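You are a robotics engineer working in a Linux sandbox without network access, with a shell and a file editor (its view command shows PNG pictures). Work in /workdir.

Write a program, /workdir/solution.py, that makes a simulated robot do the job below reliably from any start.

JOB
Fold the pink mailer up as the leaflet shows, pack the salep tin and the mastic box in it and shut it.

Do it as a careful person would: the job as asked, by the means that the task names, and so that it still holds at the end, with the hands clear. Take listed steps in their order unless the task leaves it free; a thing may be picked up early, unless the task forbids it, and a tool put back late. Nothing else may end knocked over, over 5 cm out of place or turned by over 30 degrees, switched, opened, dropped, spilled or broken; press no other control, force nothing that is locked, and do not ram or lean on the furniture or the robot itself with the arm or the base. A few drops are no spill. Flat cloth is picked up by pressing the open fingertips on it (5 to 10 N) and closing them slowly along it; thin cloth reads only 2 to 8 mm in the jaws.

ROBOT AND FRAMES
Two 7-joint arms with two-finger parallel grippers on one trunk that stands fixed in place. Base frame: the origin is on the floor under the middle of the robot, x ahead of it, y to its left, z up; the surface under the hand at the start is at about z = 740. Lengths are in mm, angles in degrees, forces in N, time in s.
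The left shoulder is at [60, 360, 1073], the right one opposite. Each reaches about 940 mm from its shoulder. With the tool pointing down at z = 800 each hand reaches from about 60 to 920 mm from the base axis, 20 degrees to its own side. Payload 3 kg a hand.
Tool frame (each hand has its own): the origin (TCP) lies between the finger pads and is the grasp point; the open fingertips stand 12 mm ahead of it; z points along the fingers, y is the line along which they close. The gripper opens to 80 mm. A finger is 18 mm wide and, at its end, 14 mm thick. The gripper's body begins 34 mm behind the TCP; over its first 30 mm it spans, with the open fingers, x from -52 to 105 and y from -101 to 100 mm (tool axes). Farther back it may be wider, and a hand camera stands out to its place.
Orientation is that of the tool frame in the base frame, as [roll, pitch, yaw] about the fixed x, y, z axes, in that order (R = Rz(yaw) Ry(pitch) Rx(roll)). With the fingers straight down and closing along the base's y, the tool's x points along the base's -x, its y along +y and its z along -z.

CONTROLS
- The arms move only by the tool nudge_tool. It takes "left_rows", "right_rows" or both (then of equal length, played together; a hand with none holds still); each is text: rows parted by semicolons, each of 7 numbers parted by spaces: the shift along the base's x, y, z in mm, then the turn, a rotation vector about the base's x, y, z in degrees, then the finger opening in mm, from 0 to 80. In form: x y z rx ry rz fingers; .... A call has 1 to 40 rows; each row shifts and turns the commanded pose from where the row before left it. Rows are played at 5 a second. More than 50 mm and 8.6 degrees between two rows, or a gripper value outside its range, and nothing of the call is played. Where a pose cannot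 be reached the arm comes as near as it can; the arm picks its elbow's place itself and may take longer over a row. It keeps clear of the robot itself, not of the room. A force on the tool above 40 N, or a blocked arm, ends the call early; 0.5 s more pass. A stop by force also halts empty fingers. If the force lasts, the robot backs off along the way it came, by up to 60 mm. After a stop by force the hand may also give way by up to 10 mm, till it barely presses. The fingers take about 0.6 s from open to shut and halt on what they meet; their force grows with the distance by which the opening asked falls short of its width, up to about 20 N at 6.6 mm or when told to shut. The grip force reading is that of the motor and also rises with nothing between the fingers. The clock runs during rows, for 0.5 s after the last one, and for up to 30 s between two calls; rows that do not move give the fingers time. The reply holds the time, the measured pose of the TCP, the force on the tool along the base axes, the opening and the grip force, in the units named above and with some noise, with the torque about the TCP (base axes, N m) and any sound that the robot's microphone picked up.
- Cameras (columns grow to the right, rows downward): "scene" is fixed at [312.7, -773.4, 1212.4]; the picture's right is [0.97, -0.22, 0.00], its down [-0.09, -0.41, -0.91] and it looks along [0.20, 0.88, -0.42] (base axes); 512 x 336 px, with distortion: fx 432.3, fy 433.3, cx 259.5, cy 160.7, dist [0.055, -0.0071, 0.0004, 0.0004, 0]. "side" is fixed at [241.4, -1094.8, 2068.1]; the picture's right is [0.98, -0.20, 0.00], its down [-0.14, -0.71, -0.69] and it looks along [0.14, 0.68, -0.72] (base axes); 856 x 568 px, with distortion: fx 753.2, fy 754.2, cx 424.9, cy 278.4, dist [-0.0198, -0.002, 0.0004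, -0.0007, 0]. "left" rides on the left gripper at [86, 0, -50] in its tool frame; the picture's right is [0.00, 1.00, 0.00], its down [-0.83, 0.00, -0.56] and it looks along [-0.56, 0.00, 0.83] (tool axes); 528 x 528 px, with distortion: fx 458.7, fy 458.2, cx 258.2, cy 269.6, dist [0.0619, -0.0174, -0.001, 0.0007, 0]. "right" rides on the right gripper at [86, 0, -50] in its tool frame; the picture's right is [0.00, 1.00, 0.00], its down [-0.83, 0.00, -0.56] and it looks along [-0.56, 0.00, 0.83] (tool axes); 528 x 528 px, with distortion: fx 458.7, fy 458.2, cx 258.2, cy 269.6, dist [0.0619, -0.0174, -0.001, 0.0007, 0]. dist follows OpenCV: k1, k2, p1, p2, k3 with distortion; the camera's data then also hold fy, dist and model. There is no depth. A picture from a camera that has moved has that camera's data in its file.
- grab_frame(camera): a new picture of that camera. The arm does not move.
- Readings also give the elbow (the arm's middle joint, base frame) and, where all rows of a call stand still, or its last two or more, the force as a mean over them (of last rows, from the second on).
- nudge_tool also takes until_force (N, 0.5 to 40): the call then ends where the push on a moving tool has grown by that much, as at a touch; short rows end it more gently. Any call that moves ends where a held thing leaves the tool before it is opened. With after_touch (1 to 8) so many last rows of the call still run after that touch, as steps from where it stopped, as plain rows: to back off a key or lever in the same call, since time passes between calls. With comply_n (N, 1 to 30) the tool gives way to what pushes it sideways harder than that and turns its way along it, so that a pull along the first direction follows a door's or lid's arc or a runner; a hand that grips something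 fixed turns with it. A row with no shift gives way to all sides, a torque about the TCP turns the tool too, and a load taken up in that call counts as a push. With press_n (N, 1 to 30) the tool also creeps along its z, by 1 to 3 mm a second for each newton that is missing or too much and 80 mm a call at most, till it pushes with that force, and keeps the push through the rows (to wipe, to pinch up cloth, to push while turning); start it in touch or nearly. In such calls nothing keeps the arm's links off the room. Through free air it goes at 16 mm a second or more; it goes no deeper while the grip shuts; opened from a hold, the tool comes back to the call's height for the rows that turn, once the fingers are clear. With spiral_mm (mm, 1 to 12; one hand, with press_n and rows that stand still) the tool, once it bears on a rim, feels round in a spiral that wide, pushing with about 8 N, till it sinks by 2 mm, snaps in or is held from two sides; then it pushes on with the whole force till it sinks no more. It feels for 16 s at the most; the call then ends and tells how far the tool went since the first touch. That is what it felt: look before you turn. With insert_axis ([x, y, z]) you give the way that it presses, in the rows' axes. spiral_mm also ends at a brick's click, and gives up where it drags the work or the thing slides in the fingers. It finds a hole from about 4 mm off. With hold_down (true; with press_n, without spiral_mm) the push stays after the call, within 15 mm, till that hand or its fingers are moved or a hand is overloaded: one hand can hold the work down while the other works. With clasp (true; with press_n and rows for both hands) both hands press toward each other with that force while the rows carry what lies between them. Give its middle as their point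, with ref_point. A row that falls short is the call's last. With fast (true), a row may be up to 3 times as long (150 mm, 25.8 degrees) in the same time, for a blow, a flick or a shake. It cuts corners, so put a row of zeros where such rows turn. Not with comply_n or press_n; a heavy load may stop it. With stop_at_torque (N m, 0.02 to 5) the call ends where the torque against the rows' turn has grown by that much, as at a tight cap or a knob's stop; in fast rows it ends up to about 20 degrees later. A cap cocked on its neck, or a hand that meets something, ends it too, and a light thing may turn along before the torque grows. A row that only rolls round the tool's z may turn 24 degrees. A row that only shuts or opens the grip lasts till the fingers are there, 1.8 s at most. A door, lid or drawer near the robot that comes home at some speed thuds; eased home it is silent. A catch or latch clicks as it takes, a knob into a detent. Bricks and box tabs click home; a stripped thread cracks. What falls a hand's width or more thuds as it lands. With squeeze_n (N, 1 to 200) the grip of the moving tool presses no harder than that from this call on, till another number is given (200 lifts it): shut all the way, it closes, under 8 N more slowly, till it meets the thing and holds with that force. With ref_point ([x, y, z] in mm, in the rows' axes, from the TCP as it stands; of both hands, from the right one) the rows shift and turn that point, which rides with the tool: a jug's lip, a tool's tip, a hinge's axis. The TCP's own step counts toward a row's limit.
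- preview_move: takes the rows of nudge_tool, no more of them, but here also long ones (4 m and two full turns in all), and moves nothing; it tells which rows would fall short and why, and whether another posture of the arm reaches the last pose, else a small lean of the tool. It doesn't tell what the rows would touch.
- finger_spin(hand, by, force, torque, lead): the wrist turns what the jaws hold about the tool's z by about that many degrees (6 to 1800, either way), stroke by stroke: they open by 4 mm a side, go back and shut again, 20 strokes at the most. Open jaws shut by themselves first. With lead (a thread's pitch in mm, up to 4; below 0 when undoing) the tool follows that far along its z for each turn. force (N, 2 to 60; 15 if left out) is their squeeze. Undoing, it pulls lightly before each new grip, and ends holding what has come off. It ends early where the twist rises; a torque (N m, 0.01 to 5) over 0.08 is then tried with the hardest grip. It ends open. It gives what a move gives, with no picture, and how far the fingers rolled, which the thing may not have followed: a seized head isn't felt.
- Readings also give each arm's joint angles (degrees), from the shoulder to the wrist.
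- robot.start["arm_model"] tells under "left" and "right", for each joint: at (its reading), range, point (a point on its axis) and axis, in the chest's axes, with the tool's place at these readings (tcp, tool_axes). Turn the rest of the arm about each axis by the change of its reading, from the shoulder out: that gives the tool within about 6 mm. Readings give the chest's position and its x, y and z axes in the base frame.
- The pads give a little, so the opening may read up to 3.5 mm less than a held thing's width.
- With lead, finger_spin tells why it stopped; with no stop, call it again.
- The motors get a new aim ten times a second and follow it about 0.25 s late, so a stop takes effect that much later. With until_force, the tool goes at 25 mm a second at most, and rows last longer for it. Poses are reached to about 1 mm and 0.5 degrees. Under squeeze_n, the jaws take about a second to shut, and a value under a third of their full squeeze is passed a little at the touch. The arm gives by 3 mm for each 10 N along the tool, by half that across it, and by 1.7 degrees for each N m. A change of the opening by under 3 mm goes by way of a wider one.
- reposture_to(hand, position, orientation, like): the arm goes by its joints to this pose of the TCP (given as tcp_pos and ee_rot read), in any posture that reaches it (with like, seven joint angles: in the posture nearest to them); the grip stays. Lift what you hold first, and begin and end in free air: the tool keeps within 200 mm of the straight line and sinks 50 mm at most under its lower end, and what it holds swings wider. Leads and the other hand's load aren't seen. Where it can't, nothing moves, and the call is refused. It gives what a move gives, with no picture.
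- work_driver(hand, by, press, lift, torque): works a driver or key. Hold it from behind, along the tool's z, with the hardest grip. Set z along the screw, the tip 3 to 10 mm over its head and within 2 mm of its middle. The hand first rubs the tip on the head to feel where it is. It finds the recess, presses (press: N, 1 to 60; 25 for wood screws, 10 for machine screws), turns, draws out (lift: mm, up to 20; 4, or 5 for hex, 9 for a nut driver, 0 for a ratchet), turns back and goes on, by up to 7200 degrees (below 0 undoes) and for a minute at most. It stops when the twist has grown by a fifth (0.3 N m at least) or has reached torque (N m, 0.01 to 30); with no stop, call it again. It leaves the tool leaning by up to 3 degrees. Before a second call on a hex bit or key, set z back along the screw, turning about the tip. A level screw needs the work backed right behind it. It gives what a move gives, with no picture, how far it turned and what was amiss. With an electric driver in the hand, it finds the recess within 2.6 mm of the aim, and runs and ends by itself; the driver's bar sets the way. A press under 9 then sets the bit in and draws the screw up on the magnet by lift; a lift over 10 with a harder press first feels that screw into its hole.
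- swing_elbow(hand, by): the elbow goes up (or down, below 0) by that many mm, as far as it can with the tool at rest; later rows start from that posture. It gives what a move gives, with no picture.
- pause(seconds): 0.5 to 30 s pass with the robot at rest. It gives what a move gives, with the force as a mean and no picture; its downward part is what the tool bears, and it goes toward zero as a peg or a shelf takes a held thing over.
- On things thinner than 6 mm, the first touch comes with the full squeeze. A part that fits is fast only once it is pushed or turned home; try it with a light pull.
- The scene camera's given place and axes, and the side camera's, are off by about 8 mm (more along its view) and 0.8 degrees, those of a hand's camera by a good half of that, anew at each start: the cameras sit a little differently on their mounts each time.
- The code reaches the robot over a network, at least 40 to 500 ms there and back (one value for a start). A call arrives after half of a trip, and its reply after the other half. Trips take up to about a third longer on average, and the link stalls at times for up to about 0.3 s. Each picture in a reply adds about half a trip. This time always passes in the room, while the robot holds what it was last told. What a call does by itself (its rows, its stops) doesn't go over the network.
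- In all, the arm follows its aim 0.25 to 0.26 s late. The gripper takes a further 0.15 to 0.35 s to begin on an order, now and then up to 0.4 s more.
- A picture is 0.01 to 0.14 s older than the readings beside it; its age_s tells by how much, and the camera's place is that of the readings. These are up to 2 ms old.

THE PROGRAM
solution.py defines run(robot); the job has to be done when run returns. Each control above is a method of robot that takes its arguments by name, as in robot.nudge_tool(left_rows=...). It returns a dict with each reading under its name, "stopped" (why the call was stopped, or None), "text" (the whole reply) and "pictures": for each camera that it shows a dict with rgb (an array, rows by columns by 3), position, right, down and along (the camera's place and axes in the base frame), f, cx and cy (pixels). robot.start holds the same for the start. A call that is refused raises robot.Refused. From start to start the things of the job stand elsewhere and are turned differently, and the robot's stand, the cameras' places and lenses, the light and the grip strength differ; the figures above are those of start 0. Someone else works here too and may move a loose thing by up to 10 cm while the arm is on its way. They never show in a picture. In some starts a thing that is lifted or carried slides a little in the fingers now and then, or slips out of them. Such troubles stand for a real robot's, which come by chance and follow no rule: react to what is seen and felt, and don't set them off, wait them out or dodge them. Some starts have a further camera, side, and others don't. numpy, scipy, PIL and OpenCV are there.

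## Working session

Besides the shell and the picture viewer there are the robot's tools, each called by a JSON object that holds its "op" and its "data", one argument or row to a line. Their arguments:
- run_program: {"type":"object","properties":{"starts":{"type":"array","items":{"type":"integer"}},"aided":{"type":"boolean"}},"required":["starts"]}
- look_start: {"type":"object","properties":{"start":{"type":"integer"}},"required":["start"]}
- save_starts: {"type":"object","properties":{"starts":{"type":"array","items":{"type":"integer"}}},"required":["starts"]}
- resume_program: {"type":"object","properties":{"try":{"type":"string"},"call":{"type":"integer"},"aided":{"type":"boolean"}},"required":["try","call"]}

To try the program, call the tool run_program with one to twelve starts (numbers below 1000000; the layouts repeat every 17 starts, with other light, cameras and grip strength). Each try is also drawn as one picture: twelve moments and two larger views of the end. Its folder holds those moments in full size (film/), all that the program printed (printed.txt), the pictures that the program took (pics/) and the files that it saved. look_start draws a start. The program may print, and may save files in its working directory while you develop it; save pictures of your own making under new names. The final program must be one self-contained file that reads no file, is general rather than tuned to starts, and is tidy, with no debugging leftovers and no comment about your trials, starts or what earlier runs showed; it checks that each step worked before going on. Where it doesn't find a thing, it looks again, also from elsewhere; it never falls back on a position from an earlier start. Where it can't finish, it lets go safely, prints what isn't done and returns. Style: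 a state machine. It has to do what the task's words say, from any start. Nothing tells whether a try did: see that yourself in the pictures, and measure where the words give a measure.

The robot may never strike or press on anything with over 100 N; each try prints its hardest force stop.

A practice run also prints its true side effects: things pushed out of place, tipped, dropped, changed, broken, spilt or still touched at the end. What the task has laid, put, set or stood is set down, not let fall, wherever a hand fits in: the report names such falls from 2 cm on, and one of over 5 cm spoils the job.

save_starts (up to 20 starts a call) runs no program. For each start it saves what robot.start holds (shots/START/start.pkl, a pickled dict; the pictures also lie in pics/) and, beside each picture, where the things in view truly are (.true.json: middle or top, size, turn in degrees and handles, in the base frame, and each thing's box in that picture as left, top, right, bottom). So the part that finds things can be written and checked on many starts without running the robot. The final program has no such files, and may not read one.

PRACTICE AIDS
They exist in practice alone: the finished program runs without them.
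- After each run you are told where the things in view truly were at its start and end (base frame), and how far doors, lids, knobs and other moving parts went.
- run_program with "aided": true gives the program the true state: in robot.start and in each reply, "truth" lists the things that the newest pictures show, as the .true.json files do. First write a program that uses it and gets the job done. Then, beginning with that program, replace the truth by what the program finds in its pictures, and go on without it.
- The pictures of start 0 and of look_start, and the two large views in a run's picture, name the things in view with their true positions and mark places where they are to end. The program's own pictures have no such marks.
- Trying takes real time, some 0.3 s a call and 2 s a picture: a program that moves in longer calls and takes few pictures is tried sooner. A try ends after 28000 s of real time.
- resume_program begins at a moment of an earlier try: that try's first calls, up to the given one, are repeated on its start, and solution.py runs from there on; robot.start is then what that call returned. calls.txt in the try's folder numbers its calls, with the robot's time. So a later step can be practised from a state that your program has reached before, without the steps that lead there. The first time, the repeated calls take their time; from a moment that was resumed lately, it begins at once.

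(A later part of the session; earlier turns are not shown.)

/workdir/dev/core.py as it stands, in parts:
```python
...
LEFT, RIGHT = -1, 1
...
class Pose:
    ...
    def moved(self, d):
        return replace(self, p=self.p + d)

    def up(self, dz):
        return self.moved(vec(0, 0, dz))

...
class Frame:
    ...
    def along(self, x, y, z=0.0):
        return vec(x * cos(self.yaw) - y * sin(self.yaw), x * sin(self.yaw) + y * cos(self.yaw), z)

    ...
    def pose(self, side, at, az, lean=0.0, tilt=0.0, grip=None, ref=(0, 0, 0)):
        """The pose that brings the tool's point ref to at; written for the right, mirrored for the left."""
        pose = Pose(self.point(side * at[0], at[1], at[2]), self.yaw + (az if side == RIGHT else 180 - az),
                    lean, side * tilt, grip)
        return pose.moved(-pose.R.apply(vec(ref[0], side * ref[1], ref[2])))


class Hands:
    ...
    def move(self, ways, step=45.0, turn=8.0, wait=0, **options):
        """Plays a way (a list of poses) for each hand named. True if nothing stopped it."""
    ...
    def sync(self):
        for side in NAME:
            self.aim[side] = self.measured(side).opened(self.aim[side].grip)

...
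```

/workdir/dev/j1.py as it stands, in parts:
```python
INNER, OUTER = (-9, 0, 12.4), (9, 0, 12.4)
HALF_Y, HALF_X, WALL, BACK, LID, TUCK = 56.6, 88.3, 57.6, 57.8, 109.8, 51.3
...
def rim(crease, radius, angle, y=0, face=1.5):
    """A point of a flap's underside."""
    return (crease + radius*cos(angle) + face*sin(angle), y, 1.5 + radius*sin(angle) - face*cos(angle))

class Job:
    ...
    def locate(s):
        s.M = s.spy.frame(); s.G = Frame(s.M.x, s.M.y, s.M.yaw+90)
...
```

```bash
cd /workdir; ls; cat b.sh d.sh l.sh; cat dev/core.py
```

```text
__pycache__
b.sh
d.sh
dev
dry.py
gaps.py
l.sh
m.py
pics
runs
shots
solution.py
start0
t1.py
t10.py
t2.py
t3.py
t4.py
t5.py
t6.py
t7.py
t8.py
t9.py
#!/bin/bash
cd /workdir; cat dev/core.py dev/dbg.py "$@" > solution.py; python3 -m py_compile solution.py
#!/bin/bash
for s in "$@"; do echo "== $s"; python3 dry.py $s 2>&1 | grep -E "GAP|UNREACH|\.j[0-9]|table|Error|line |\.[a-z0-9]+-[A-Za-z]+ " | sed 's/t=.*| m [^y]*y[-0-9]* t[^ ]*/ /' | cut -c1-200; done
#!/bin/bash
# l.sh RUN_START from to
awk -v a=${2:-0} -v b=${3:-9999} '/^#/{n=substr($1,2)+0} n>=a && n<=b' runs/$1*/log.txt | sed -E 's/stopped in row ([0-9]+) \((.)[a-z ]*\): the force on the tool passed.*/STOP row \1 \2/; s/ +/ /g' | cut -c1-${W:-190}
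import time
from dataclasses import dataclass, replace

import cv2
import numpy as np
from scipy.spatial.transform import Rotation

TABLE = 740.0
LEFT, RIGHT = -1, 1
NAME = {LEFT: 'left', RIGHT: 'right'}
UPRIGHT = Rotation.from_euler('x', 180, degrees=True)
DOWN = [0, 0, -1]


def vec(*v):
    return np.array(v, float)


def sin(a):
    return np.sin(np.radians(a))


def cos(a):
    return np.cos(np.radians(a))


def wrap(a, middle=0.0):
    return (a - middle + 180) % 360 - 180 + middle


def attitude(az, lean, tilt):
    """The camera's side faces az; the fingers point towards it by lean and to its left by tilt."""
    return Rotation.from_euler('ZYX', [az, -lean, tilt], degrees=True) * UPRIGHT


@dataclass(frozen=True)
class Pose:
    p: np.ndarray
    az: float
    lean: float = 0.0
    tilt: float = 0.0
    grip: float = None

    @property
    def R(self):
        return attitude(self.az, self.lean, self.tilt)

    def moved(self, d):
        return replace(self, p=self.p + d)

    def up(self, dz):
        return self.moved(vec(0, 0, dz))

    def opened(self, grip):
        return replace(self, grip=grip)


@dataclass(frozen=True)
class Frame:
    """A place on the table. In the mailer's, x runs along the long side and y towards the lid."""
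    x: float
    y: float
    yaw: float

    def along(self, x, y, z=0.0):
        return vec(x * cos(self.yaw) - y * sin(self.yaw), x * sin(self.yaw) + y * cos(self.yaw), z)

    def point(self, x, y, z=0.0):
        return vec(self.x, self.y, TABLE) + self.along(x, y, z)

    def local(self, p):
        return Frame(0, 0, -self.yaw).along(*(p - vec(self.x, self.y, TABLE)))

    def pose(self, side, at, az, lean=0.0, tilt=0.0, grip=None, ref=(0, 0, 0)):
        """The pose that brings the tool's point ref to at; written for the right, mirrored for the left."""
        pose = Pose(self.point(side * at[0], at[1], at[2]), self.yaw + (az if side == RIGHT else 180 - az),
                    lean, side * tilt, grip)
        return pose.moved(-pose.R.apply(vec(ref[0], side * ref[1], ref[2])))


class Hands:
    """Turns ways through poses into rows and keeps track of the commanded poses."""

    def __init__(self, robot):
        self.robot = robot
        self.reply = robot.start
        self.aim = {}
        for side in NAME:
            self.aim[side] = self.measured(side).opened(float(np.clip(round(self.opening(side)), 0, 80)))

    def read(self, side, what):
        return np.array(self.reply[f'{NAME[side]}_{what}'], float)

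    def opening(self, side):
        return float(self.read(side, 'opening'))

    def measured(self, side):
        turn = Rotation.from_euler('xyz', self.read(side, 'ee_rot'), degrees=True) * UPRIGHT.inv()
        az, pitch, tilt = turn.as_euler('ZYX', degrees=True)
        return Pose(self.read(side, 'tcp_pos'), wrap(az, -120 * side), -pitch, tilt)

    def rows(self, side, way, step, turn):
        here, rows = self.aim[side], []
        for goal in way:
            goal = replace(goal, az=wrap(goal.az, -120 * side), grip=here.grip if goal.grip is None else goal.grip)
            shift = goal.p - here.p
            angles = vec(here.az, here.lean, here.tilt)
            swing = vec(goal.az, goal.lean, goal.tilt) - angles
            n = int(max(1, np.ceil(np.linalg.norm(shift) / step - 1e-6), np.ceil(np.abs(swing).sum() / turn - 1e-6)))
            for i in range(n):
                before, after = attitude(*angles + swing * i / n), attitude(*angles + swing * (i + 1) / n)
                rows.append([*shift / n, *(after * before.inv()).as_rotvec(degrees=True), goal.grip])
            here = goal
        return rows, here

    def move(self, ways, step=45.0, turn=8.0, wait=0, **options):
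        """Plays a way (a list of poses) for each hand named. True if nothing stopped it."""
        plans = {side: self.rows(side, way, step, turn) for side, way in ways.items()}
        n = max(len(rows) for rows, _ in plans.values()) + wait
        for rows, end in plans.values():
            rows += [[0] * 6 + [end.grip]] * (n - len(rows))
        for i in range(0, n, 40):
            text = {f'{NAME[side]}_rows': ';'.join(' '.join(f'{v:.3f}' for v in row) for row in rows[i:i + 40])
                    for side, (rows, _) in plans.items()}
            self.reply = self.robot.nudge_tool(**text, **options)
            if self.reply['stopped']:
                break
        for side, (_, end) in plans.items():
            if self.reply['stopped']:
                end = self.measured(side).opened(end.grip)
            elif 'press_n' in options:
                axis = vec(*options['insert_axis']) if 'insert_axis' in options else self.aim[LEFT].p - self.aim[RIGHT].p
                axis = axis / np.linalg.norm(axis)
                end = end.moved(axis * (axis @ (self.measured(side).p - end.p)))
            self.aim[side] = end
        return not self.reply['stopped']

    def sync(self):
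        for side in NAME:
            self.aim[side] = self.measured(side).opened(self.aim[side].grip)

    def press(self, sides, force, axis=DOWN, rows=5, **options):
        return self.move({side: [self.aim[side]] for side in sides}, wait=rows - 1, press_n=force,
                         insert_axis=list(map(float, axis)), **options)
```

```bash
cd /workdir; cat dev/dbg.py dev/j1.py dev/x1.py
```

```text
# ---- development only
import inspect
fm = lambda v: '['+' '.join('%.1f' % x for x in v)+']'
SHORT = {'front wall':'F','back wall':'B','lid':'LID','tuck flap':'T','left front ear':'lfe','right front ear':'rfe','left back ear':'lbe','right back ear':'rbe',
 'left outer wall':'lo','left wall top':'lt','left inner wall':'li','right outer wall':'ro','right wall top':'rt','right inner wall':'ri','left lid wing':'lw','right lid wing':'rw'}
class Spy:
    def __init__(s, robot):
        s.robot = robot; s.start = robot.start; s.Refused = robot.Refused; s.n = 0; s.tr = {}; s.take(robot.start); s.tag = ''
    def log(s, *a):
        if type(s.robot).__name__ == 'Fake': print(*a)
        else:
            with open('log.txt', 'a') as f: print(*a, file=f)
    def take(s, r):
        s.fresh = set()
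        for t in r.get('truth', []): s.tr[t['name']] = t; s.fresh.add(t['name'])
    def frame(s):
        m = s.tr['pink mailer']; yaw = m['yaw']
        ax = [t['axis'] for n, t in s.tr.items() if n in s.fresh and n.endswith(('front wall', 'back wall', 'outer wall'))]
        if ax: yaw += np.mean([0]+[(np.degrees(np.arctan2(a[1], a[0]))-yaw+45) % 90-45 for a in ax])
        return Frame(m['centre'][0], m['centre'][1], yaw)
    def expect(s, G=None, **angles):
        if type(s.robot).__name__ == "Fake": s.robot.expect(G, angles); s.take(s.robot.reply())
    def angle(s, k):
        return [s.tr.get('pink mailer '+n, {'now': 20})['now'] for n, v in SHORT.items() if v == k][0]
    def ang(s):
        m = s.tr.get('pink mailer')
        if not m: return ''
        return ' '.join('%s=%.0f' % (v, s.tr['pink mailer '+k]['now']) for k, v in SHORT.items() if 'pink mailer '+k in s.fresh and abs(s.tr['pink mailer '+k]['now']) >= 1) + \
          ' | m %d %d %d y%d t%s' % (*m.get('centre'), m.get('yaw'), m.get('tilt'))
    def __getattr__(s, name):
        def call(**kw):
            r = getattr(s.robot, name)(**kw); s.n += 1; s.take(r); out = []
            fr = [f for f in inspect.stack(0)[1:] if f.function not in ('move', 'press', 'call', 'both', '<lambda>')][0]
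            F = s.frame() if 'pink mailer' in s.tr else Frame(0, 0, 0)
            for h in ('left', 'right'):
                if h+'_rows' in kw or kw.get('hand') == h:
                    out.append('%s%s f%s g%.0f' % (h[0].upper(), fm(F.local(np.array(r[h+'_tcp_pos']))), fm(Frame(0,0,-F.yaw).along(*r[h+'_force'])), r[h+'_opening']))
            snd = [l[:170] for l in r['text'].split('\n') if not l.startswith(('left_', 'right_', 'chest', 'clock', 'stops so far')) and "joints allow" not in l] if name != 'grab_frame' else [kw['camera']]
            s.log('#%d %s:%d%s t=%.0f %s | %s %s' % (s.n, fr.function, fr.lineno, s.tag, r.get('clock', 0), ' '.join(out), s.ang(), ' / '.join(snd))); s.tag = ''
            if 'left_joint angles' in r and type(s.robot).__name__ != 'Fake':
                with open('q.txt', 'a') as f: print(s.n, *[v for h in ('left', 'right') for v in (*r[h+'_joint angles'], r[h+'_opening'])], file=f)
            return r
        return call
INNER, OUTER = (-9, 0, 12.4), (9, 0, 12.4)
HALF_Y, HALF_X, WALL, BACK, LID, TUCK = 56.6, 88.3, 57.6, 57.8, 109.8, 51.3
EDGES = {(422,156):240,(657,-51):380,(635,32):450,(558,-9):305,(564,6):300,(547,-9):354,(534,-22):293,(586,116):293,(636,-12):390,(505,-98):300,(575,128):293,(477,75):307,(462,-149):248,(570,213):280,(600,-2):430,(599,77):353,(585,81):396}

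def rim(crease, radius, angle, y=0, face=1.5):
    """A point of a flap's underside."""
    return (crease + radius*cos(angle) + face*sin(angle), y, 1.5 + radius*sin(angle) - face*cos(angle))

class Job:
    def __init__(s, robot):
        s.spy = Spy(robot); s.H = Hands(s.spy); s.k = int(round(robot.start['pictures']['scene']['f']*10))
        M = s.spy.frame(); s.edge = EDGES[min(EDGES, key=lambda k: np.hypot(k[0]-M.x, k[1]-M.y))]
        s.cx = float(np.clip(s.edge+190, 480, 600))
    def locate(s):
        s.M = s.spy.frame(); s.G = Frame(s.M.x, s.M.y, s.M.yaw+90)
    def rest(s, side): return Pose(vec(480, -330*side, TABLE+200), -60*side, grip=None)
    def park(s):
        H = s.H
        for name in ('salep tin', 'mastic box'):
            t = s.spy.tr[name]; x, y, _ = t['centre']; side = LEFT if y > 0 else RIGHT
            if np.hypot(x-s.cx, y) > 370: continue
            az = min((t['yaw'], t['yaw']+180), key=lambda a: abs(wrap(a+90*side)))
            a = Pose(vec(x, y, TABLE+17), az, grip=80); b = Pose(vec(s.cx, -350*side, TABLE+17.5), 0 if abs(wrap(az)) < 90 else 180, grip=0)
            H.move({side: [a.up(150), a.up(30)], -side: [s.rest(-side)]}); H.move({side: [a]}, step=10)
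            H.move({side: [a.opened(0)]}, wait=3)
            H.move({side: [a.opened(0).up(50), b.up(50), b.up(8), b]}, step=30, wait=1)
            H.move({side: [b.opened(80)]}, wait=2); H.move({side: [b.opened(80).up(120)]})
    def hold(s, side, pose, force):
        H = s.H
        H.move({side: [pose.up(7)]}, step=6); H.press([side], force, hold_down=True)
    def edge_pose(s, G, side, crease, r, t, y, tilt, g, ask=None):
        return G.pose(side, rim(crease, r, t, y), 90, 0, tilt, grip=g if ask is None else ask, ref=(0, g/2, 12.4))
    def pinch_pose(s, G, side, crease, r, t, y, grip=0):
        return G.pose(side, rim(crease, r, t, y, 0), 90, 0, 90-t, grip=grip)
    def lift(s, G, side, crease, radius, y, force, end=75):
        H = s.H; E = lambda t, r, tilt, g, ask=None: s.edge_pose(G, side, crease, r, t, y, tilt, g, ask)
        H.move({side: [E(0, radius, 2.5, 68, 80).up(4)]}, step=6)
        H.press([side], 2, rows=6)
        off = H.aim[side].p - E(0, radius, 2.5, 68).p; s.spy.log('off', fm(G.local(G.point(0, 0)+off))); off = vec(0, 0, off[2]-.4)
        H.move({side: [H.aim[side].opened(54)]}, wait=4, squeeze_n=force)
        way = [E(t, radius, np.interp(t, (5, 35), (2.5, 15)), 68, 54).moved(off) for t in range(4, 45, 4)]
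        if s.k % 2: H.move({side: way})
        else:
            for i in range(0, 11, 2): H.move({side: way[i:i+2]})
        r = radius-25
        H.move({side: [E(t, np.interp(t, (44, end-8), (radius, r)), np.interp(t, (44, end), (15, 90-end)), np.interp(t, (44, end), (54, 6))).moved(off) for t in np.linspace(47, end, 12)]}, wait=1, squeeze_n=200)
        H.move({side: [s.pinch_pose(G, side, crease, r+12.4, end, y)]}, wait=3)
    def front_up(s):
        H = s.H; s.locate(); M = s.M; bearing = np.degrees(np.arctan2(M.y, M.x))
        w = LEFT if cos(M.yaw-bearing) < 0 else RIGHT
        G = Frame(M.x, M.y, M.yaw-90*w); u = np.clip(-w*wrap(G.yaw-bearing+90)/90, 0, 1); y = 58-10*u
        at = s.edge_pose(G, w, HALF_Y, WALL, 0, y, 2.5, 68, 80)
        hold = G.pose(-w, (48-14*u, -12-55*u, 0), -65*u, -28, grip=70, ref=OUTER)
        H.move({w: [at.up(150)], -w: [hold.up(150)]}); H.sync()
        H.move({w: [at.up(25)], -w: [hold.up(25)]}, wait=1)
        s.hold(-w, hold, 17)
        s.lift(G, w, HALF_Y, WALL, y, (8, 5)[s.k//2 % 2])
        s.spy.expect(F=75)
        if s.spy.angle('F') < 30: raise SystemExit
        H.move({-w: [hold.up(25), hold.up(200).moved(vec(0, 100*w, 0)), s.rest(-w)]})
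        goal = Frame(s.cx, 50, 180); turn = wrap(goal.yaw - M.yaw, -60)
        pin = lambda k, g=0: s.pinch_pose(Frame(M.x+(goal.x-M.x)*min(1, 2*k), M.y+(goal.y-M.y)*k, G.yaw+turn*k), w, HALF_Y, 45, 75, y, g)
        H.move({w: [pin(k).up(7) for k in np.linspace(0, 1, 16)]+[pin(1).up(.5)]}, step=25, wait=1)
        s.spy.expect(goal, F=40)
        H.move({w: [pin(1, 70)]}, wait=2)
        H.move({w: [pin(1, 70).up(90), s.rest(w)]})
    def front_over(s, angle=163):
        H = s.H; s.locate(); G = s.G
        P = lambda t, r, lean: G.pose(LEFT, rim(HALF_Y, r, t), 0, lean, grip=30, ref=INNER)
        hold = G.pose(RIGHT, (72, 0, 0), 0, -25, grip=70, ref=OUTER); a = P(25, 50, -25).moved(G.along(-20, 0, 0))
        H.move({LEFT: [a.up(70)], RIGHT: [hold.up(100)]}); H.sync()
        H.move({LEFT: [a], RIGHT: [hold.up(25)]}, wait=1); s.hold(RIGHT, hold, 16)
        H.move({LEFT: [P(t, 45, np.interp(t, (130, 160), (-25, -15))) for t in np.linspace(28, angle, 20)]}, step=8, wait=2)
        H.move({LEFT: [P(t, 47, -20) for t in (140, 120, 100, 80)]+[P(80, 47, -20).moved(G.along(-20, 0, 50))]}, step=18)
        s.spy.expect(F=88)
        H.move({RIGHT: [hold.up(25), hold.up(100).moved(G.along(100, 0, 0))]})
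    def tuck(s):
        H = s.H; s.locate(); G = s.G; cr = HALF_Y+BACK+LID
        at = s.edge_pose(G, RIGHT, cr, TUCK, 0, 0, 2.5, 68, 80)
        hold = G.pose(LEFT, (-118, 0, 0), 0, -28, grip=70, ref=OUTER)
        H.move({RIGHT: [at.up(100)], LEFT: [H.aim[LEFT].up(40), hold.up(100)]}); H.sync()
        H.move({RIGHT: [at.up(25)], LEFT: [hold.up(25)]}, wait=1); s.hold(LEFT, hold, 17)
        s.lift(G, RIGHT, cr, TUCK, 0, 8, 72)
        s.spy.expect(T=72)
def run(robot):
    J = Job(robot)
    try:
        J.park(); J.front_up(); J.front_over(); J.tuck()
    except SystemExit: pass
```

```bash
cd /workdir; ls runs | tail -8; for s in $(ls -d runs/030*); do echo $s; W=230 ./l.sh ${s#runs/} 0 99 | tail -16; done
```

```text
028_start0
028_start12
028_start8
029_start12
029_start8
030_start12
030_start6
030_start7
runs/030_start12
#7 front_up:243 t=17 L[-57.2 37.0 165.9] f[0.6 -1.0 0.1] g70 R[50.7 -79.8 164.8] f[-0.4 -0.7 0.3] g80 | | m 462 -149 741 y-94 t0 
#8 front_up:244 t=19 L[-56.7 33.9 40.2] f[-0.7 0.3 0.3] g70 R[51.2 -79.5 37.7] f[0.9 0.6 0.2] g80 | | m 462 -149 741 y-94 t0 
#9 hold:219 t=21 L[-55.8 33.5 21.7] f[0.4 0.1 0.6] g70 | | m 462 -149 741 y-94 t0 
#10 hold:219 t=22 L[-55.6 34.0 17.6] f[-2.9 -5.9 17.5] g70 | | m 462 -149 741 y-94 t0 
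#11 lift:226 t=24 R[49.7 -82.9 17.5] f[0.0 -0.3 -0.1] g80 | | m 463 -149 741 y-94 t0 
#12 lift:227 t=26 R[49.6 -83.3 14.8] f[0.2 0.1 2.1] g80 | | m 463 -149 741 y-94 t0 
off [0.0 -0.0 0.9]
#13 lift:229 t=29 R[50.0 -87.5 13.9] f[3.0 -5.9 5.8] g54 | | m 465 -149 741 y-93 t0 
#14 lift:233 t=30 R[49.4 -85.6 21.7] f[0.5 0.9 0.0] g53 | F=1 | m 465 -149 741 y-93 t0 
#15 lift:233 t=31 R[49.6 -84.7 31.9] f[-1.3 0.7 0.0] g53 | F=1 | m 465 -149 741 y-93 t0 
#16 lift:233 t=32 R[48.9 -83.4 41.5] f[0.3 -1.3 0.1] g53 | F=1 | m 465 -149 741 y-93 t0 
#17 lift:233 t=33 R[49.1 -81.5 49.4] f[0.7 0.9 0.5] g53 | F=1 | m 465 -149 741 y-93 t0 
#18 lift:233 t=34 R[49.5 -76.8 57.4] f[-0.1 -0.6 0.2] g53 | F=1 | m 465 -149 741 y-93 t0 
#19 lift:233 t=35 R[48.9 -73.2 60.7] f[0.5 -0.2 0.1] g53 | F=1 | m 465 -149 741 y-93 t0 
#20 lift:235 t=40 R[49.8 -72.2 44.6] f[0.1 1.0 -0.5] g6 | F=1 | m 465 -149 741 y-93 t0 
#21 lift:236 t=41 R[49.7 -73.3 43.7] f[-0.4 0.9 -0.5] g0 | F=1 | m 465 -149 741 y-93 t0 
runs/030_start6
#2 park:213 t=5 L[118.9 -207.6 18.0] f[0.3 -0.2 -0.7] g80 | | m 534 -22 741 y150 t0 
#3 park:214 t=7 L[118.8 -207.5 18.1] f[-0.7 -0.5 -0.2] g56 | | m 534 -22 741 y150 t0 
#4 park:215 t=11 L[230.7 -296.9 17.9] f[1.0 -0.3 -0.8] g56 | | m 534 -22 741 y150 t0 
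#5 park:216 t=12 L[230.7 -296.9 18.0] f[-0.0 -0.6 -0.1] g80 | | m 534 -22 741 y150 t0 
#6 park:216 t=13 L[229.3 -297.2 136.8] f[-0.3 0.1 -0.9] g80 | | m 534 -22 741 y150 t0 
#7 front_up:243 t=19 L[-59.3 -80.1 165.5] f[-1.0 -1.2 -0.1] g80 R[13.0 44.5 164.5] f[-0.0 -0.6 0.5] g70 | | m 534 -22 741 y150 t0 
#8 front_up:244 t=22 L[-57.2 -79.2 36.7] f[0.1 0.2 0.1] g80 R[10.8 46.5 40.9] f[-0.6 -0.5 0.6] g70 | | m 534 -22 741 y150 t0 
#9 hold:219 t=23 R[10.7 46.3 22.4] f[0.0 0.1 -1.2] g70 | | m 534 -22 741 y150 t0 
#10 hold:219 t=25 R[11.0 46.2 17.8] f[0.5 3.4 15.8] g70 | | m 534 -22 741 y150 t0 
#11 lift:226 t=26 L[-56.7 -79.5 17.6] f[0.2 0.2 -0.9] g80 | | m 534 -22 741 y150 t0 
#12 lift:227 t=28 L[-56.7 -79.4 14.8] f[-2.0 1.0 3.0] g79 | | m 534 -22 741 y150 t0 
off [-0.0 0.0 0.9]
#13 lift:229 t=34 L[-56.9 -83.9 13.9] f[-0.2 -6.7 2.1] g61 | | m 534 -22 741 y150 t0 
#14 lift:231 t=37 L[-55.3 -70.4 59.4] f[-0.5 0.5 0.1] g54 | | m 534 -23 741 y149 t0 
#15 lift:235 t=41 L[-55.1 -67.9 44.7] f[-0.7 0.0 0.0] g6 | | m 534 -23 741 y149 t0 
#16 lift:236 t=43 L[-55.7 -68.8 44.0] f[-0.1 0.2 0.8] g0 | | m 534 -23 741 y149 t0 
runs/030_start7
#7 front_up:243 t=18 L[-54.8 -82.1 165.1] f[-0.4 0.8 -1.1] g80 R[37.4 39.1 166.4] f[0.9 0.5 1.1] g70 | | m 586 116 741 y-126 t0 
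#8 front_up:244 t=20 L[-52.7 -82.0 38.9] f[0.2 0.3 0.0] g80 R[37.0 41.5 37.9] f[0.6 0.8 0.9] g70 | | m 586 116 741 y-126 t0 
#9 hold:219 t=21 R[36.9 39.9 20.7] f[0.7 -0.2 0.2] g70 | | m 586 116 741 y-126 t0 
#10 hold:219 t=22 R[36.4 40.0 17.7] f[4.9 -3.0 16.2] g70 | | m 587 116 741 y-126 t0 
#11 lift:226 t=24 L[-51.4 -81.8 17.0] f[-0.4 0.7 0.1] g80 | | m 587 116 741 y-126 t0 
#12 lift:227 t=26 L[-50.6 -81.5 14.6] f[-1.0 -1.1 2.7] g80 | | m 587 116 741 y-126 t0 
off [0.0 0.0 0.7]
#13 lift:229 t=32 L[-50.7 -84.4 14.1] f[-1.5 -6.3 3.9] g59 | | m 588 116 741 y-126 t0 
#14 lift:233 t=34 L[-48.8 -83.8 22.3] f[0.0 -0.2 -0.4] g55 | | m 589 116 741 y-127 t0 
#15 lift:233 t=35 L[-48.4 -82.9 32.3] f[0.1 -0.3 0.2] g54 | | m 589 116 741 y-127 t0 
#16 lift:233 t=36 L[-48.8 -81.0 41.6] f[-0.4 -0.8 -0.3] g54 | | m 589 116 741 y-127 t0 
#17 lift:233 t=37 L[-48.7 -79.0 50.8] f[1.5 0.2 0.7] g54 | | m 589 116 741 y-127 t0 
#18 lift:233 t=38 L[-48.0 -74.9 57.0] f[-0.5 -0.4 -0.1] g54 | | m 589 116 741 y-127 t0 
#19 lift:233 t=39 L[-48.8 -71.8 60.3] f[0.2 0.7 0.2] g54 | | m 589 116 741 y-127 t0 
#20 lift:235 t=43 L[-49.0 -69.7 45.0] f[0.3 0.6 -0.5] g7 | | m 589 116 741 y-127 t0 
#21 lift:236 t=45 L[-48.6 -70.9 44.0] f[-0.1 0.7 0.5] g0 | | m 589 116 741 y-127 t0 
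```

View /workdir/start0/pics/000_side.png

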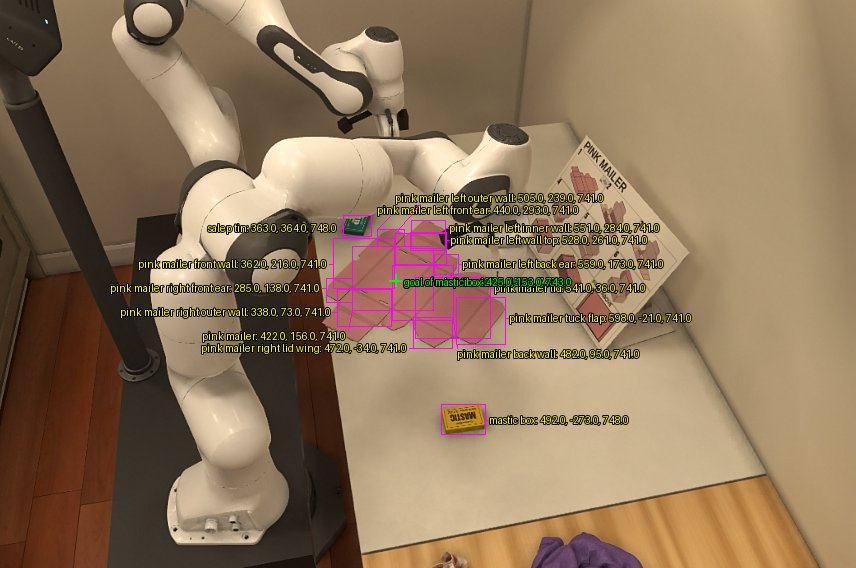

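```bash
cd /workdir; ls dev; grep -l clasp dev/*; ls runs | tr '\n' ' '
```

```text
core.py
dbg.py
e1.py
e2.py
e3.py
e4.py
e5.py
e6.py
e7.py
e8.py
e8b.py
e9.py
j1.py
lib.py
model.py
s1.py
s2.py
s3.py
vis.py
x1.py
dev/s2.py
dev/s3.py
002_start0 003_start16 004_start16 005_start16 006_start16 007_start16 008_start16 009_start16 010_start16 011_start16 012_start16 013_start2 014_start2 015_start2 016_start2 017_start2 018_start2 019_start2 020_start2 021_start2 022_start5 023_start5 024_start12 024_start16 025_start15 025_start2 025_start32 026_start13 026_start15 026_start2 026_start8 027_start2 028_start0 028_start12 028_start8 029_start12 029_start8 030_start12 030_start6 030_start7 
```

```bash
cd /workdir; grep -n -B12 -A12 clasp dev/s3.py | cut -c1-220 | head -90; ls runs/02[0-4]*; for r in 020_start2 021_start2; do echo $r; W=200 ./l.sh $r 0 99 | head -50; done
```

```text
6-def run(robot):
7-    spy = Spy(robot); H = Hands(spy)
8-    k = int(round(robot.start['pictures']['scene']['f']*10)) % 3
9-    force, rows = ((20, 8), (14, 8), (25, 12))[k]; spy.log('variant', force, rows)
10-    def frame():
11-        F = spy.frame(); return Frame(F.x, F.y, F.yaw+90)
12-    G = frame()
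13-    edge = {LEFT: 114.2, RIGHT: 275.5}; rad = {LEFT: 57.6, RIGHT: 51.3}
14-    at = lambda z: {s: [G.pose(s, (edge[s]+6, 0, z), 0, 1, grip=30, ref=INNER)] for s in NAME}
15-    H.move(at(110)); H.sync()
16-    H.move(at(25), wait=1); H.move(at(3), step=6)
17-    H.press(NAME, 2, rows=6)
18:    H.move({s: [H.aim[s]] for s in NAME}, wait=7, press_n=force, clasp=True)
19:    H.move({s: [H.aim[s].moved(G.along(s*(rad[s]*(cos(t)-1)+1.5*sin(t)), 0, rad[s]*sin(t)+1.5*(1-cos(t)))) for t in np.linspace(0, 60, rows+1)[1:]] for s in NAME}, press_n=force, clasp=True)
20-    H.move({s: [H.aim[s].moved(G.along(s*40, 0, 0))] for s in NAME}, step=12)
21-    H.sync(); spy.expect(F=27, T=27)
22-    if spy.angle('F') < 15: return
23-    G = frame()
24-    hold = lambda z: G.pose(RIGHT, (45, 0, z), 0, -25, grip=70, ref=(9, 0, 12.4))
25-    low = lambda x, z: G.pose(LEFT, (x, 0, z), 0, -30, grip=30, ref=INNER)
26-    H.move({RIGHT: [H.aim[RIGHT].up(40), hold(80), hold(25)], LEFT: [low(125, 60), low(122, 30)]}, wait=1)
27-    H.move({RIGHT: [hold(6)], LEFT: [low(118, 13)]}, step=6)
28-    H.press([RIGHT], 15, hold_down=True)
29-    P = lambda t: ramp(G, LEFT, 56.6, t, np.interp(t, (60, 165), (47, 40)))
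30-    H.move({LEFT: [low(104, 16), low(97, 24), low(89, 33), P(60)]}, step=6)
31-    H.move({LEFT: [H.aim[LEFT]]}, wait=5)
runs/020_start2:
calls.txt
film
film.png
pics
printed.txt
solution.py

runs/021_start2:
calls.txt
film
film.png
printed.txt
solution.py

runs/022_start5:
calls.txt
film
film.png
pics
printed.txt
solution.py

runs/023_start5:
calls.txt
film
film.png
pics
printed.txt
solution.py

runs/024_start12:
calls.txt
film
film.png
pics
printed.txt
solution.py

runs/024_start16:
calls.txt
film
film.png
pics
printed.txt
solution.py
020_start2
021_start2awk: fatal: cannot open file `runs/020_start2*/log.txt' for reading: No such file or directory
awk: fatal: cannot open file `runs/021_start2*/log.txt' for reading: No such file or directory
```

```bash
cd /workdir; for r in 025_start15 025_start2 025_start32; do echo $r; cat runs/$r/log.txt runs/$r/printed.txt 2>/dev/null | sed -E 's/ +/ /g' | cut -c1-230 | sed -n '1,2p;6,14p'; done; grep -l clasp runs/*/solution.py | tr '\n' ' '
```

```text
025_start15
variant 14 8
#1 run:202 t=3 L[0.4 -128.1 122.0] f[-0.4 -0.3 0.3] g30 R[-0.7 290.2 123.1] f[-0.5 0.4 -0.4] g30 | | m 599 77 741 y180 t0 
#5 run:205 t=10 L[0.5 -123.5 12.6] f[0.0 -0.1 -0.1] g30 R[-1.8 254.6 28.0] f[0.5 0.0 0.3] g30 | | m 598 62 742 y180 t0 stopped in row 8 (left hand): the force on the tool passed its limit at 40 N (the readings are from after the s
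#6 run:206 t=12 L[-0.2 -51.5 63.9] f[0.8 0.0 -0.2] g30 R[-1.7 183.8 71.1] f[-0.6 0.2 -1.4] g30 | | m 598 61 742 y180 t0 
#7 run:207 t=14 L[-0.3 -91.2 64.3] f[-0.3 -1.2 0.2] g30 R[-1.3 223.6 71.1] f[-0.6 -1.3 0.8] g30 | | m 598 61 742 y180 t0 
025_start2
variant 14 8
#1 run:202 t=3 L[0.2 -129.9 121.6] f[0.3 0.8 0.1] g30 R[1.6 289.9 123.9] f[0.8 0.3 0.9] g30 | | m 635 32 741 y173 t0 
#5 run:205 t=12 L[-0.9 -122.6 12.6] f[1.8 -14.7 3.6] g30 R[-1.3 284.5 12.5] f[1.8 15.3 3.9] g30 | | m 635 32 742 y173 t0 
#6 run:206 t=14 L[0.4 -86.6 61.3] f[0.4 1.3 0.3] g30 R[-0.9 284.9 57.1] f[-0.1 -1.2 0.6] g30 | F=20 B=1 T=1 | m 637 48 744 y173 t2 
#7 run:207 t=16 L[0.2 -126.2 61.5] f[0.8 0.3 -0.1] g30 R[-0.5 325.4 58.1] f[0.8 -0.3 -0.2] g30 | F=19 T=1 | m 637 49 742 y173 t0 
#8 run:213 t=19 L[1.2 -135.6 34.5] f[-0.1 -0.2 0.5] g30 R[0.2 43.1 38.5] f[-0.1 -0.7 0.2] g70 | F=19 | m 637 49 742 y173 t0 
#9 run:214 t=21 L[-0.0 -131.6 18.7] f[0.4 -0.2 -0.9] g30 R[-0.9 43.4 19.1] f[0.2 0.7 -0.6] g70 | F=19 | m 637 49 742 y173 t0 
#10 run:215 t=23 R[-1.6 43.4 17.5] f[3.0 3.5 13.5] g70 | F=19 | m 637 49 741 y173 t0 
#11 run:217 t=26 L[-0.8 -98.8 48.5] f[-0.4 -5.2 0.9] g30 | F=54 B=2 | m 637 49 743 y173 t1 
#12 run:218 t=28 L[-0.8 -97.9 47.9] f[-1.1 -4.0 -0.3] g30 | F=55 B=1 | m 637 49 743 y173 t1 
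#13 run:219 t=30 L[0.1 -76.5 52.2] f[-0.1 -5.1 0.1] g30 | F=78 B=4 | m 637 48 746 y173 t4 
025_start32
variant 14 8
#1 run:202 t=3 L[-0.5 -129.4 124.3] f[0.5 0.1 0.0] g30 R[-0.9 288.7 123.5] f[-0.9 -0.4 0.5] g30 | | m 599 77 741 y180 t0 
#5 run:205 t=9 L[-0.6 -123.6 12.6] f[0.2 0.3 0.5] g30 R[-0.6 267.9 28.9] f[1.1 -0.4 0.1] g30 | | m 598 68 742 y180 t0 stopped in row 5 (left hand): the force on the tool passed its limit at 40 N (the readings are from after the st
#6 run:206 t=12 L[0.6 -53.2 65.1] f[0.1 -0.4 -0.3] g30 R[-1.6 196.5 72.7] f[-0.2 -0.6 -1.6] g30 | | m 599 66 742 y180 t0 
#7 run:207 t=13 L[1.2 -93.5 64.7] f[-0.3 -1.1 -0.7] g30 R[-2.5 236.1 73.2] f[0.4 -0.5 0.3] g30 | | m 599 66 742 y180 t0 
runs/024_start12/solution.py runs/024_start16/solution.py runs/025_start15/solution.py runs/025_start2/solution.py runs/025_start32/solution.py 
```

```bash
cd /workdir; cat > dev/x2.py <<'EOF'
def run(robot):
    J = Job(robot); H = J.H; spy = J.spy
    J.locate(); G = J.G
    hold = G.pose(RIGHT, (20, 0, 0), 0, -28, grip=70, ref=OUTER)
    def back(G, t, inward, g, tilt=-1, dz=0):
        a = rim(HALF_Y, WALL-inward, t)
        return G.pose(LEFT, (a[0], 30, a[2]+dz), 90, 0, tilt, grip=g, ref=(0, -g/2-14, 12.4))
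    a = back(G, 0, -4, 40)
    H.move({LEFT: [a.up(120)], RIGHT: [hold.up(120)]}); H.sync()
    H.move({LEFT: [a.up(25)], RIGHT: [hold.up(25)]}, wait=1)
    J.hold(RIGHT, hold, 25)
    for sq in (7, 3):
        J.locate(); G = J.G; a = back(G, 0, -4, 40)
        H.move({LEFT: [a.up(20), a.up(4)]}, step=6, squeeze_n=sq)
        H.move({LEFT: [a.up(-2)]}, step=1, until_force=2)
        H.move({LEFT: [H.aim[LEFT]]}, wait=2)
        H.move({LEFT: [H.aim[LEFT].up(.7)]}, wait=2)
        for i in range(9):
            H.move({LEFT: [H.aim[LEFT].moved(G.along(1, 0, 0))]}, wait=2)
        for i in range(6):
            H.move({LEFT: [H.aim[LEFT].moved(G.along(.3, 0, 2))]}, wait=2)
        H.move({LEFT: [H.aim[LEFT].moved(G.along(-15, 0, 0))]}, step=5)
        J.hold(RIGHT, hold, 25)
EOF
sed -i 's/g%.0f/g%.1f/' dev/dbg.py; ./b.sh dev/j1.py dev/x2.py; ./d.sh 15
```

```text
== 15
```

{"op": "run_program", "data": {
  "starts": [15],
  "aided": true
}}

```text
start 15: the program ran to its end; ended at 68 s after 48 calls; force stops 0; side effects: parcel is still touched; picture: runs/031_start15/film.png
truly, at the start (base frame, mm): pink mailer middle [599.0, 77.0, 741.0], turned 180.0 degrees; salep tin middle [537.0, 322.0, 748.0], turned 17.0 degrees; pink mailer inside top [599.0, 73.0, 743.0], turned 180.0 degrees; mastic box middle [590.0, -238.0, 748.0], turned 162.0 degrees; pink mailer tuck flap middle [598.0, -173.0, 741.0], turned to -0.0 degrees (shut 90.0, open 0.0); pink mailer lid middle [598.0, -93.0, 741.0], turned to -0.0 degrees (shut 90.0, open 0.0); pink mailer right lid wing middle [500.0, -93.0, 741.0], turned to 0.0 degrees (shut 90.0, open 0.0); pink mailer back wall middle [599.0, -9.0, 741.0], turned to -0.0 degrees (shut 90.0, open 0.0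); pink mailer left lid wing middle [697.0, -94.0, 741.0], turned to 0.0 degrees (shut 90.0, open 0.0); pink mailer right front ear middle [489.0, 161.0, 741.0], turned to -0.0 degrees (shut 90.0, open 0.0); pink mailer right back ear middle [489.0, -7.0, 741.0], turned to 0.0 degrees (shut 90.0, open 0.0); pink mailer front wall middle [599.0, 162.0, 741.0], turned to 0.0 degrees (shut 90.0, open 0.0); pink mailer left back ear middle [709.0, -8.0, 741.0], turned to 0.0 degrees (shut 90.0, open 0.0); pink mailer right outer wall middle [482.0, 77.0, 741.0], turned to -0.0 degrees (shut 90.0, open 0.0); pink mailer right wall top middle [449.0, 77.0, 741.0], turned to 0.0 degrees (shut 90.0, open 0.0); pink mailer right inner wall middle [417.0, 77.0, 741.0], turned to 0.0 degrees (shut 90.0, open 0.0)
truly, at the end (base frame, mm): pink mailer middle [601.0, 77.0, 741.0], turned 180.0 degrees; salep tin middle [537.0, 322.0, 748.0], turned 17.0 degrees; pink mailer inside top [601.0, 73.0, 743.0], turned 180.0 degrees; mastic box middle [590.0, -238.0, 748.0], turned 162.0 degrees; pink mailer back wall middle [600.0, -9.0, 741.0], turned to 0.0 degrees (shut 90.0, open 0.0); pink mailer front wall middle [601.0, 162.0, 742.0], turned to 0.1 degrees (shut 90.0, open 0.0); pink mailer left front ear middle [711.0, 160.0, 742.0], turned to 0.0 degrees (shut 90.0, open 0.0); pink mailer left outer wall middle [718.0, 76.0, 742.0], turned to 0.3 degrees (shut 90.0, open 0.0); pink mailer right outer wall middle [483.0, 78.0, 741.0], turned to 0.0 degrees (shut 90.0, open 0.0); pink mailer left back ear middle [710.0, -8.0, 742.0], turned to 0.0 degrees (shut 90.0, open 0.0); pink mailer right back ear middle [490.0, -6.0, 742.0], turned to 0.0 degrees (shut 90.0, open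 0.0); pink mailer left wall top middle [751.0, 76.0, 742.0], turned to -0.0 degrees (shut 90.0, open 0.0); pink mailer right front ear middle [492.0, 162.0, 742.0], turned to 0.0 degrees (shut 90.0, open 0.0); pink mailer right wall top middle [451.0, 78.0, 742.0], turned to -0.0 degrees (shut 90.0, open 0.0); pink mailer lid middle [600.0, -93.0, 742.0], turned to -0.0 degrees (shut 90.0, open 0.0); pink mailer left lid wing middle [698.0, -94.0, 742.0], turned to -0.0 degrees (shut 90.0, open 0.0)
truly, parts that move: pink mailer tuck flap turns from 90 (shut) to 0 (open) degrees: -0 at the start, -0 to -0 on the way, -0 at the end; pink mailer lid turns from 90 (shut) to 0 (open) degrees: -0 at the start, -0 to -0 on the way, -0 at the end; pink mailer right lid wing turns from 90 (shut) to 0 (open) degrees: 0 at the start, 0 to 0 on the way, 0 at the end; pink mailer back wall turns from 90 (shut) to 0 (open) degrees: -0 at the start, -0 to -0 on the way, 0 at the end; pink mailer left lid wing turns from 90 (shut) to 0 (open) degrees: 0 at the start, 0 to 0 on the way, -0 at the end; pink mailer right front ear turns from 90 (shut) to 0 (open) degrees: -0 at the start, -0 to -0 on the way, 0 at the end; pink mailer right back ear turns from 90 (shut) to 0 (open) degrees: 0 at the start, 0 to 0 on the way, 0 at the end; pink mailer front wall turns from 90 (shut) to 0 (open) degrees: 0 at the start, 0 to 11.3 on the way, 0.1 at the end
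```

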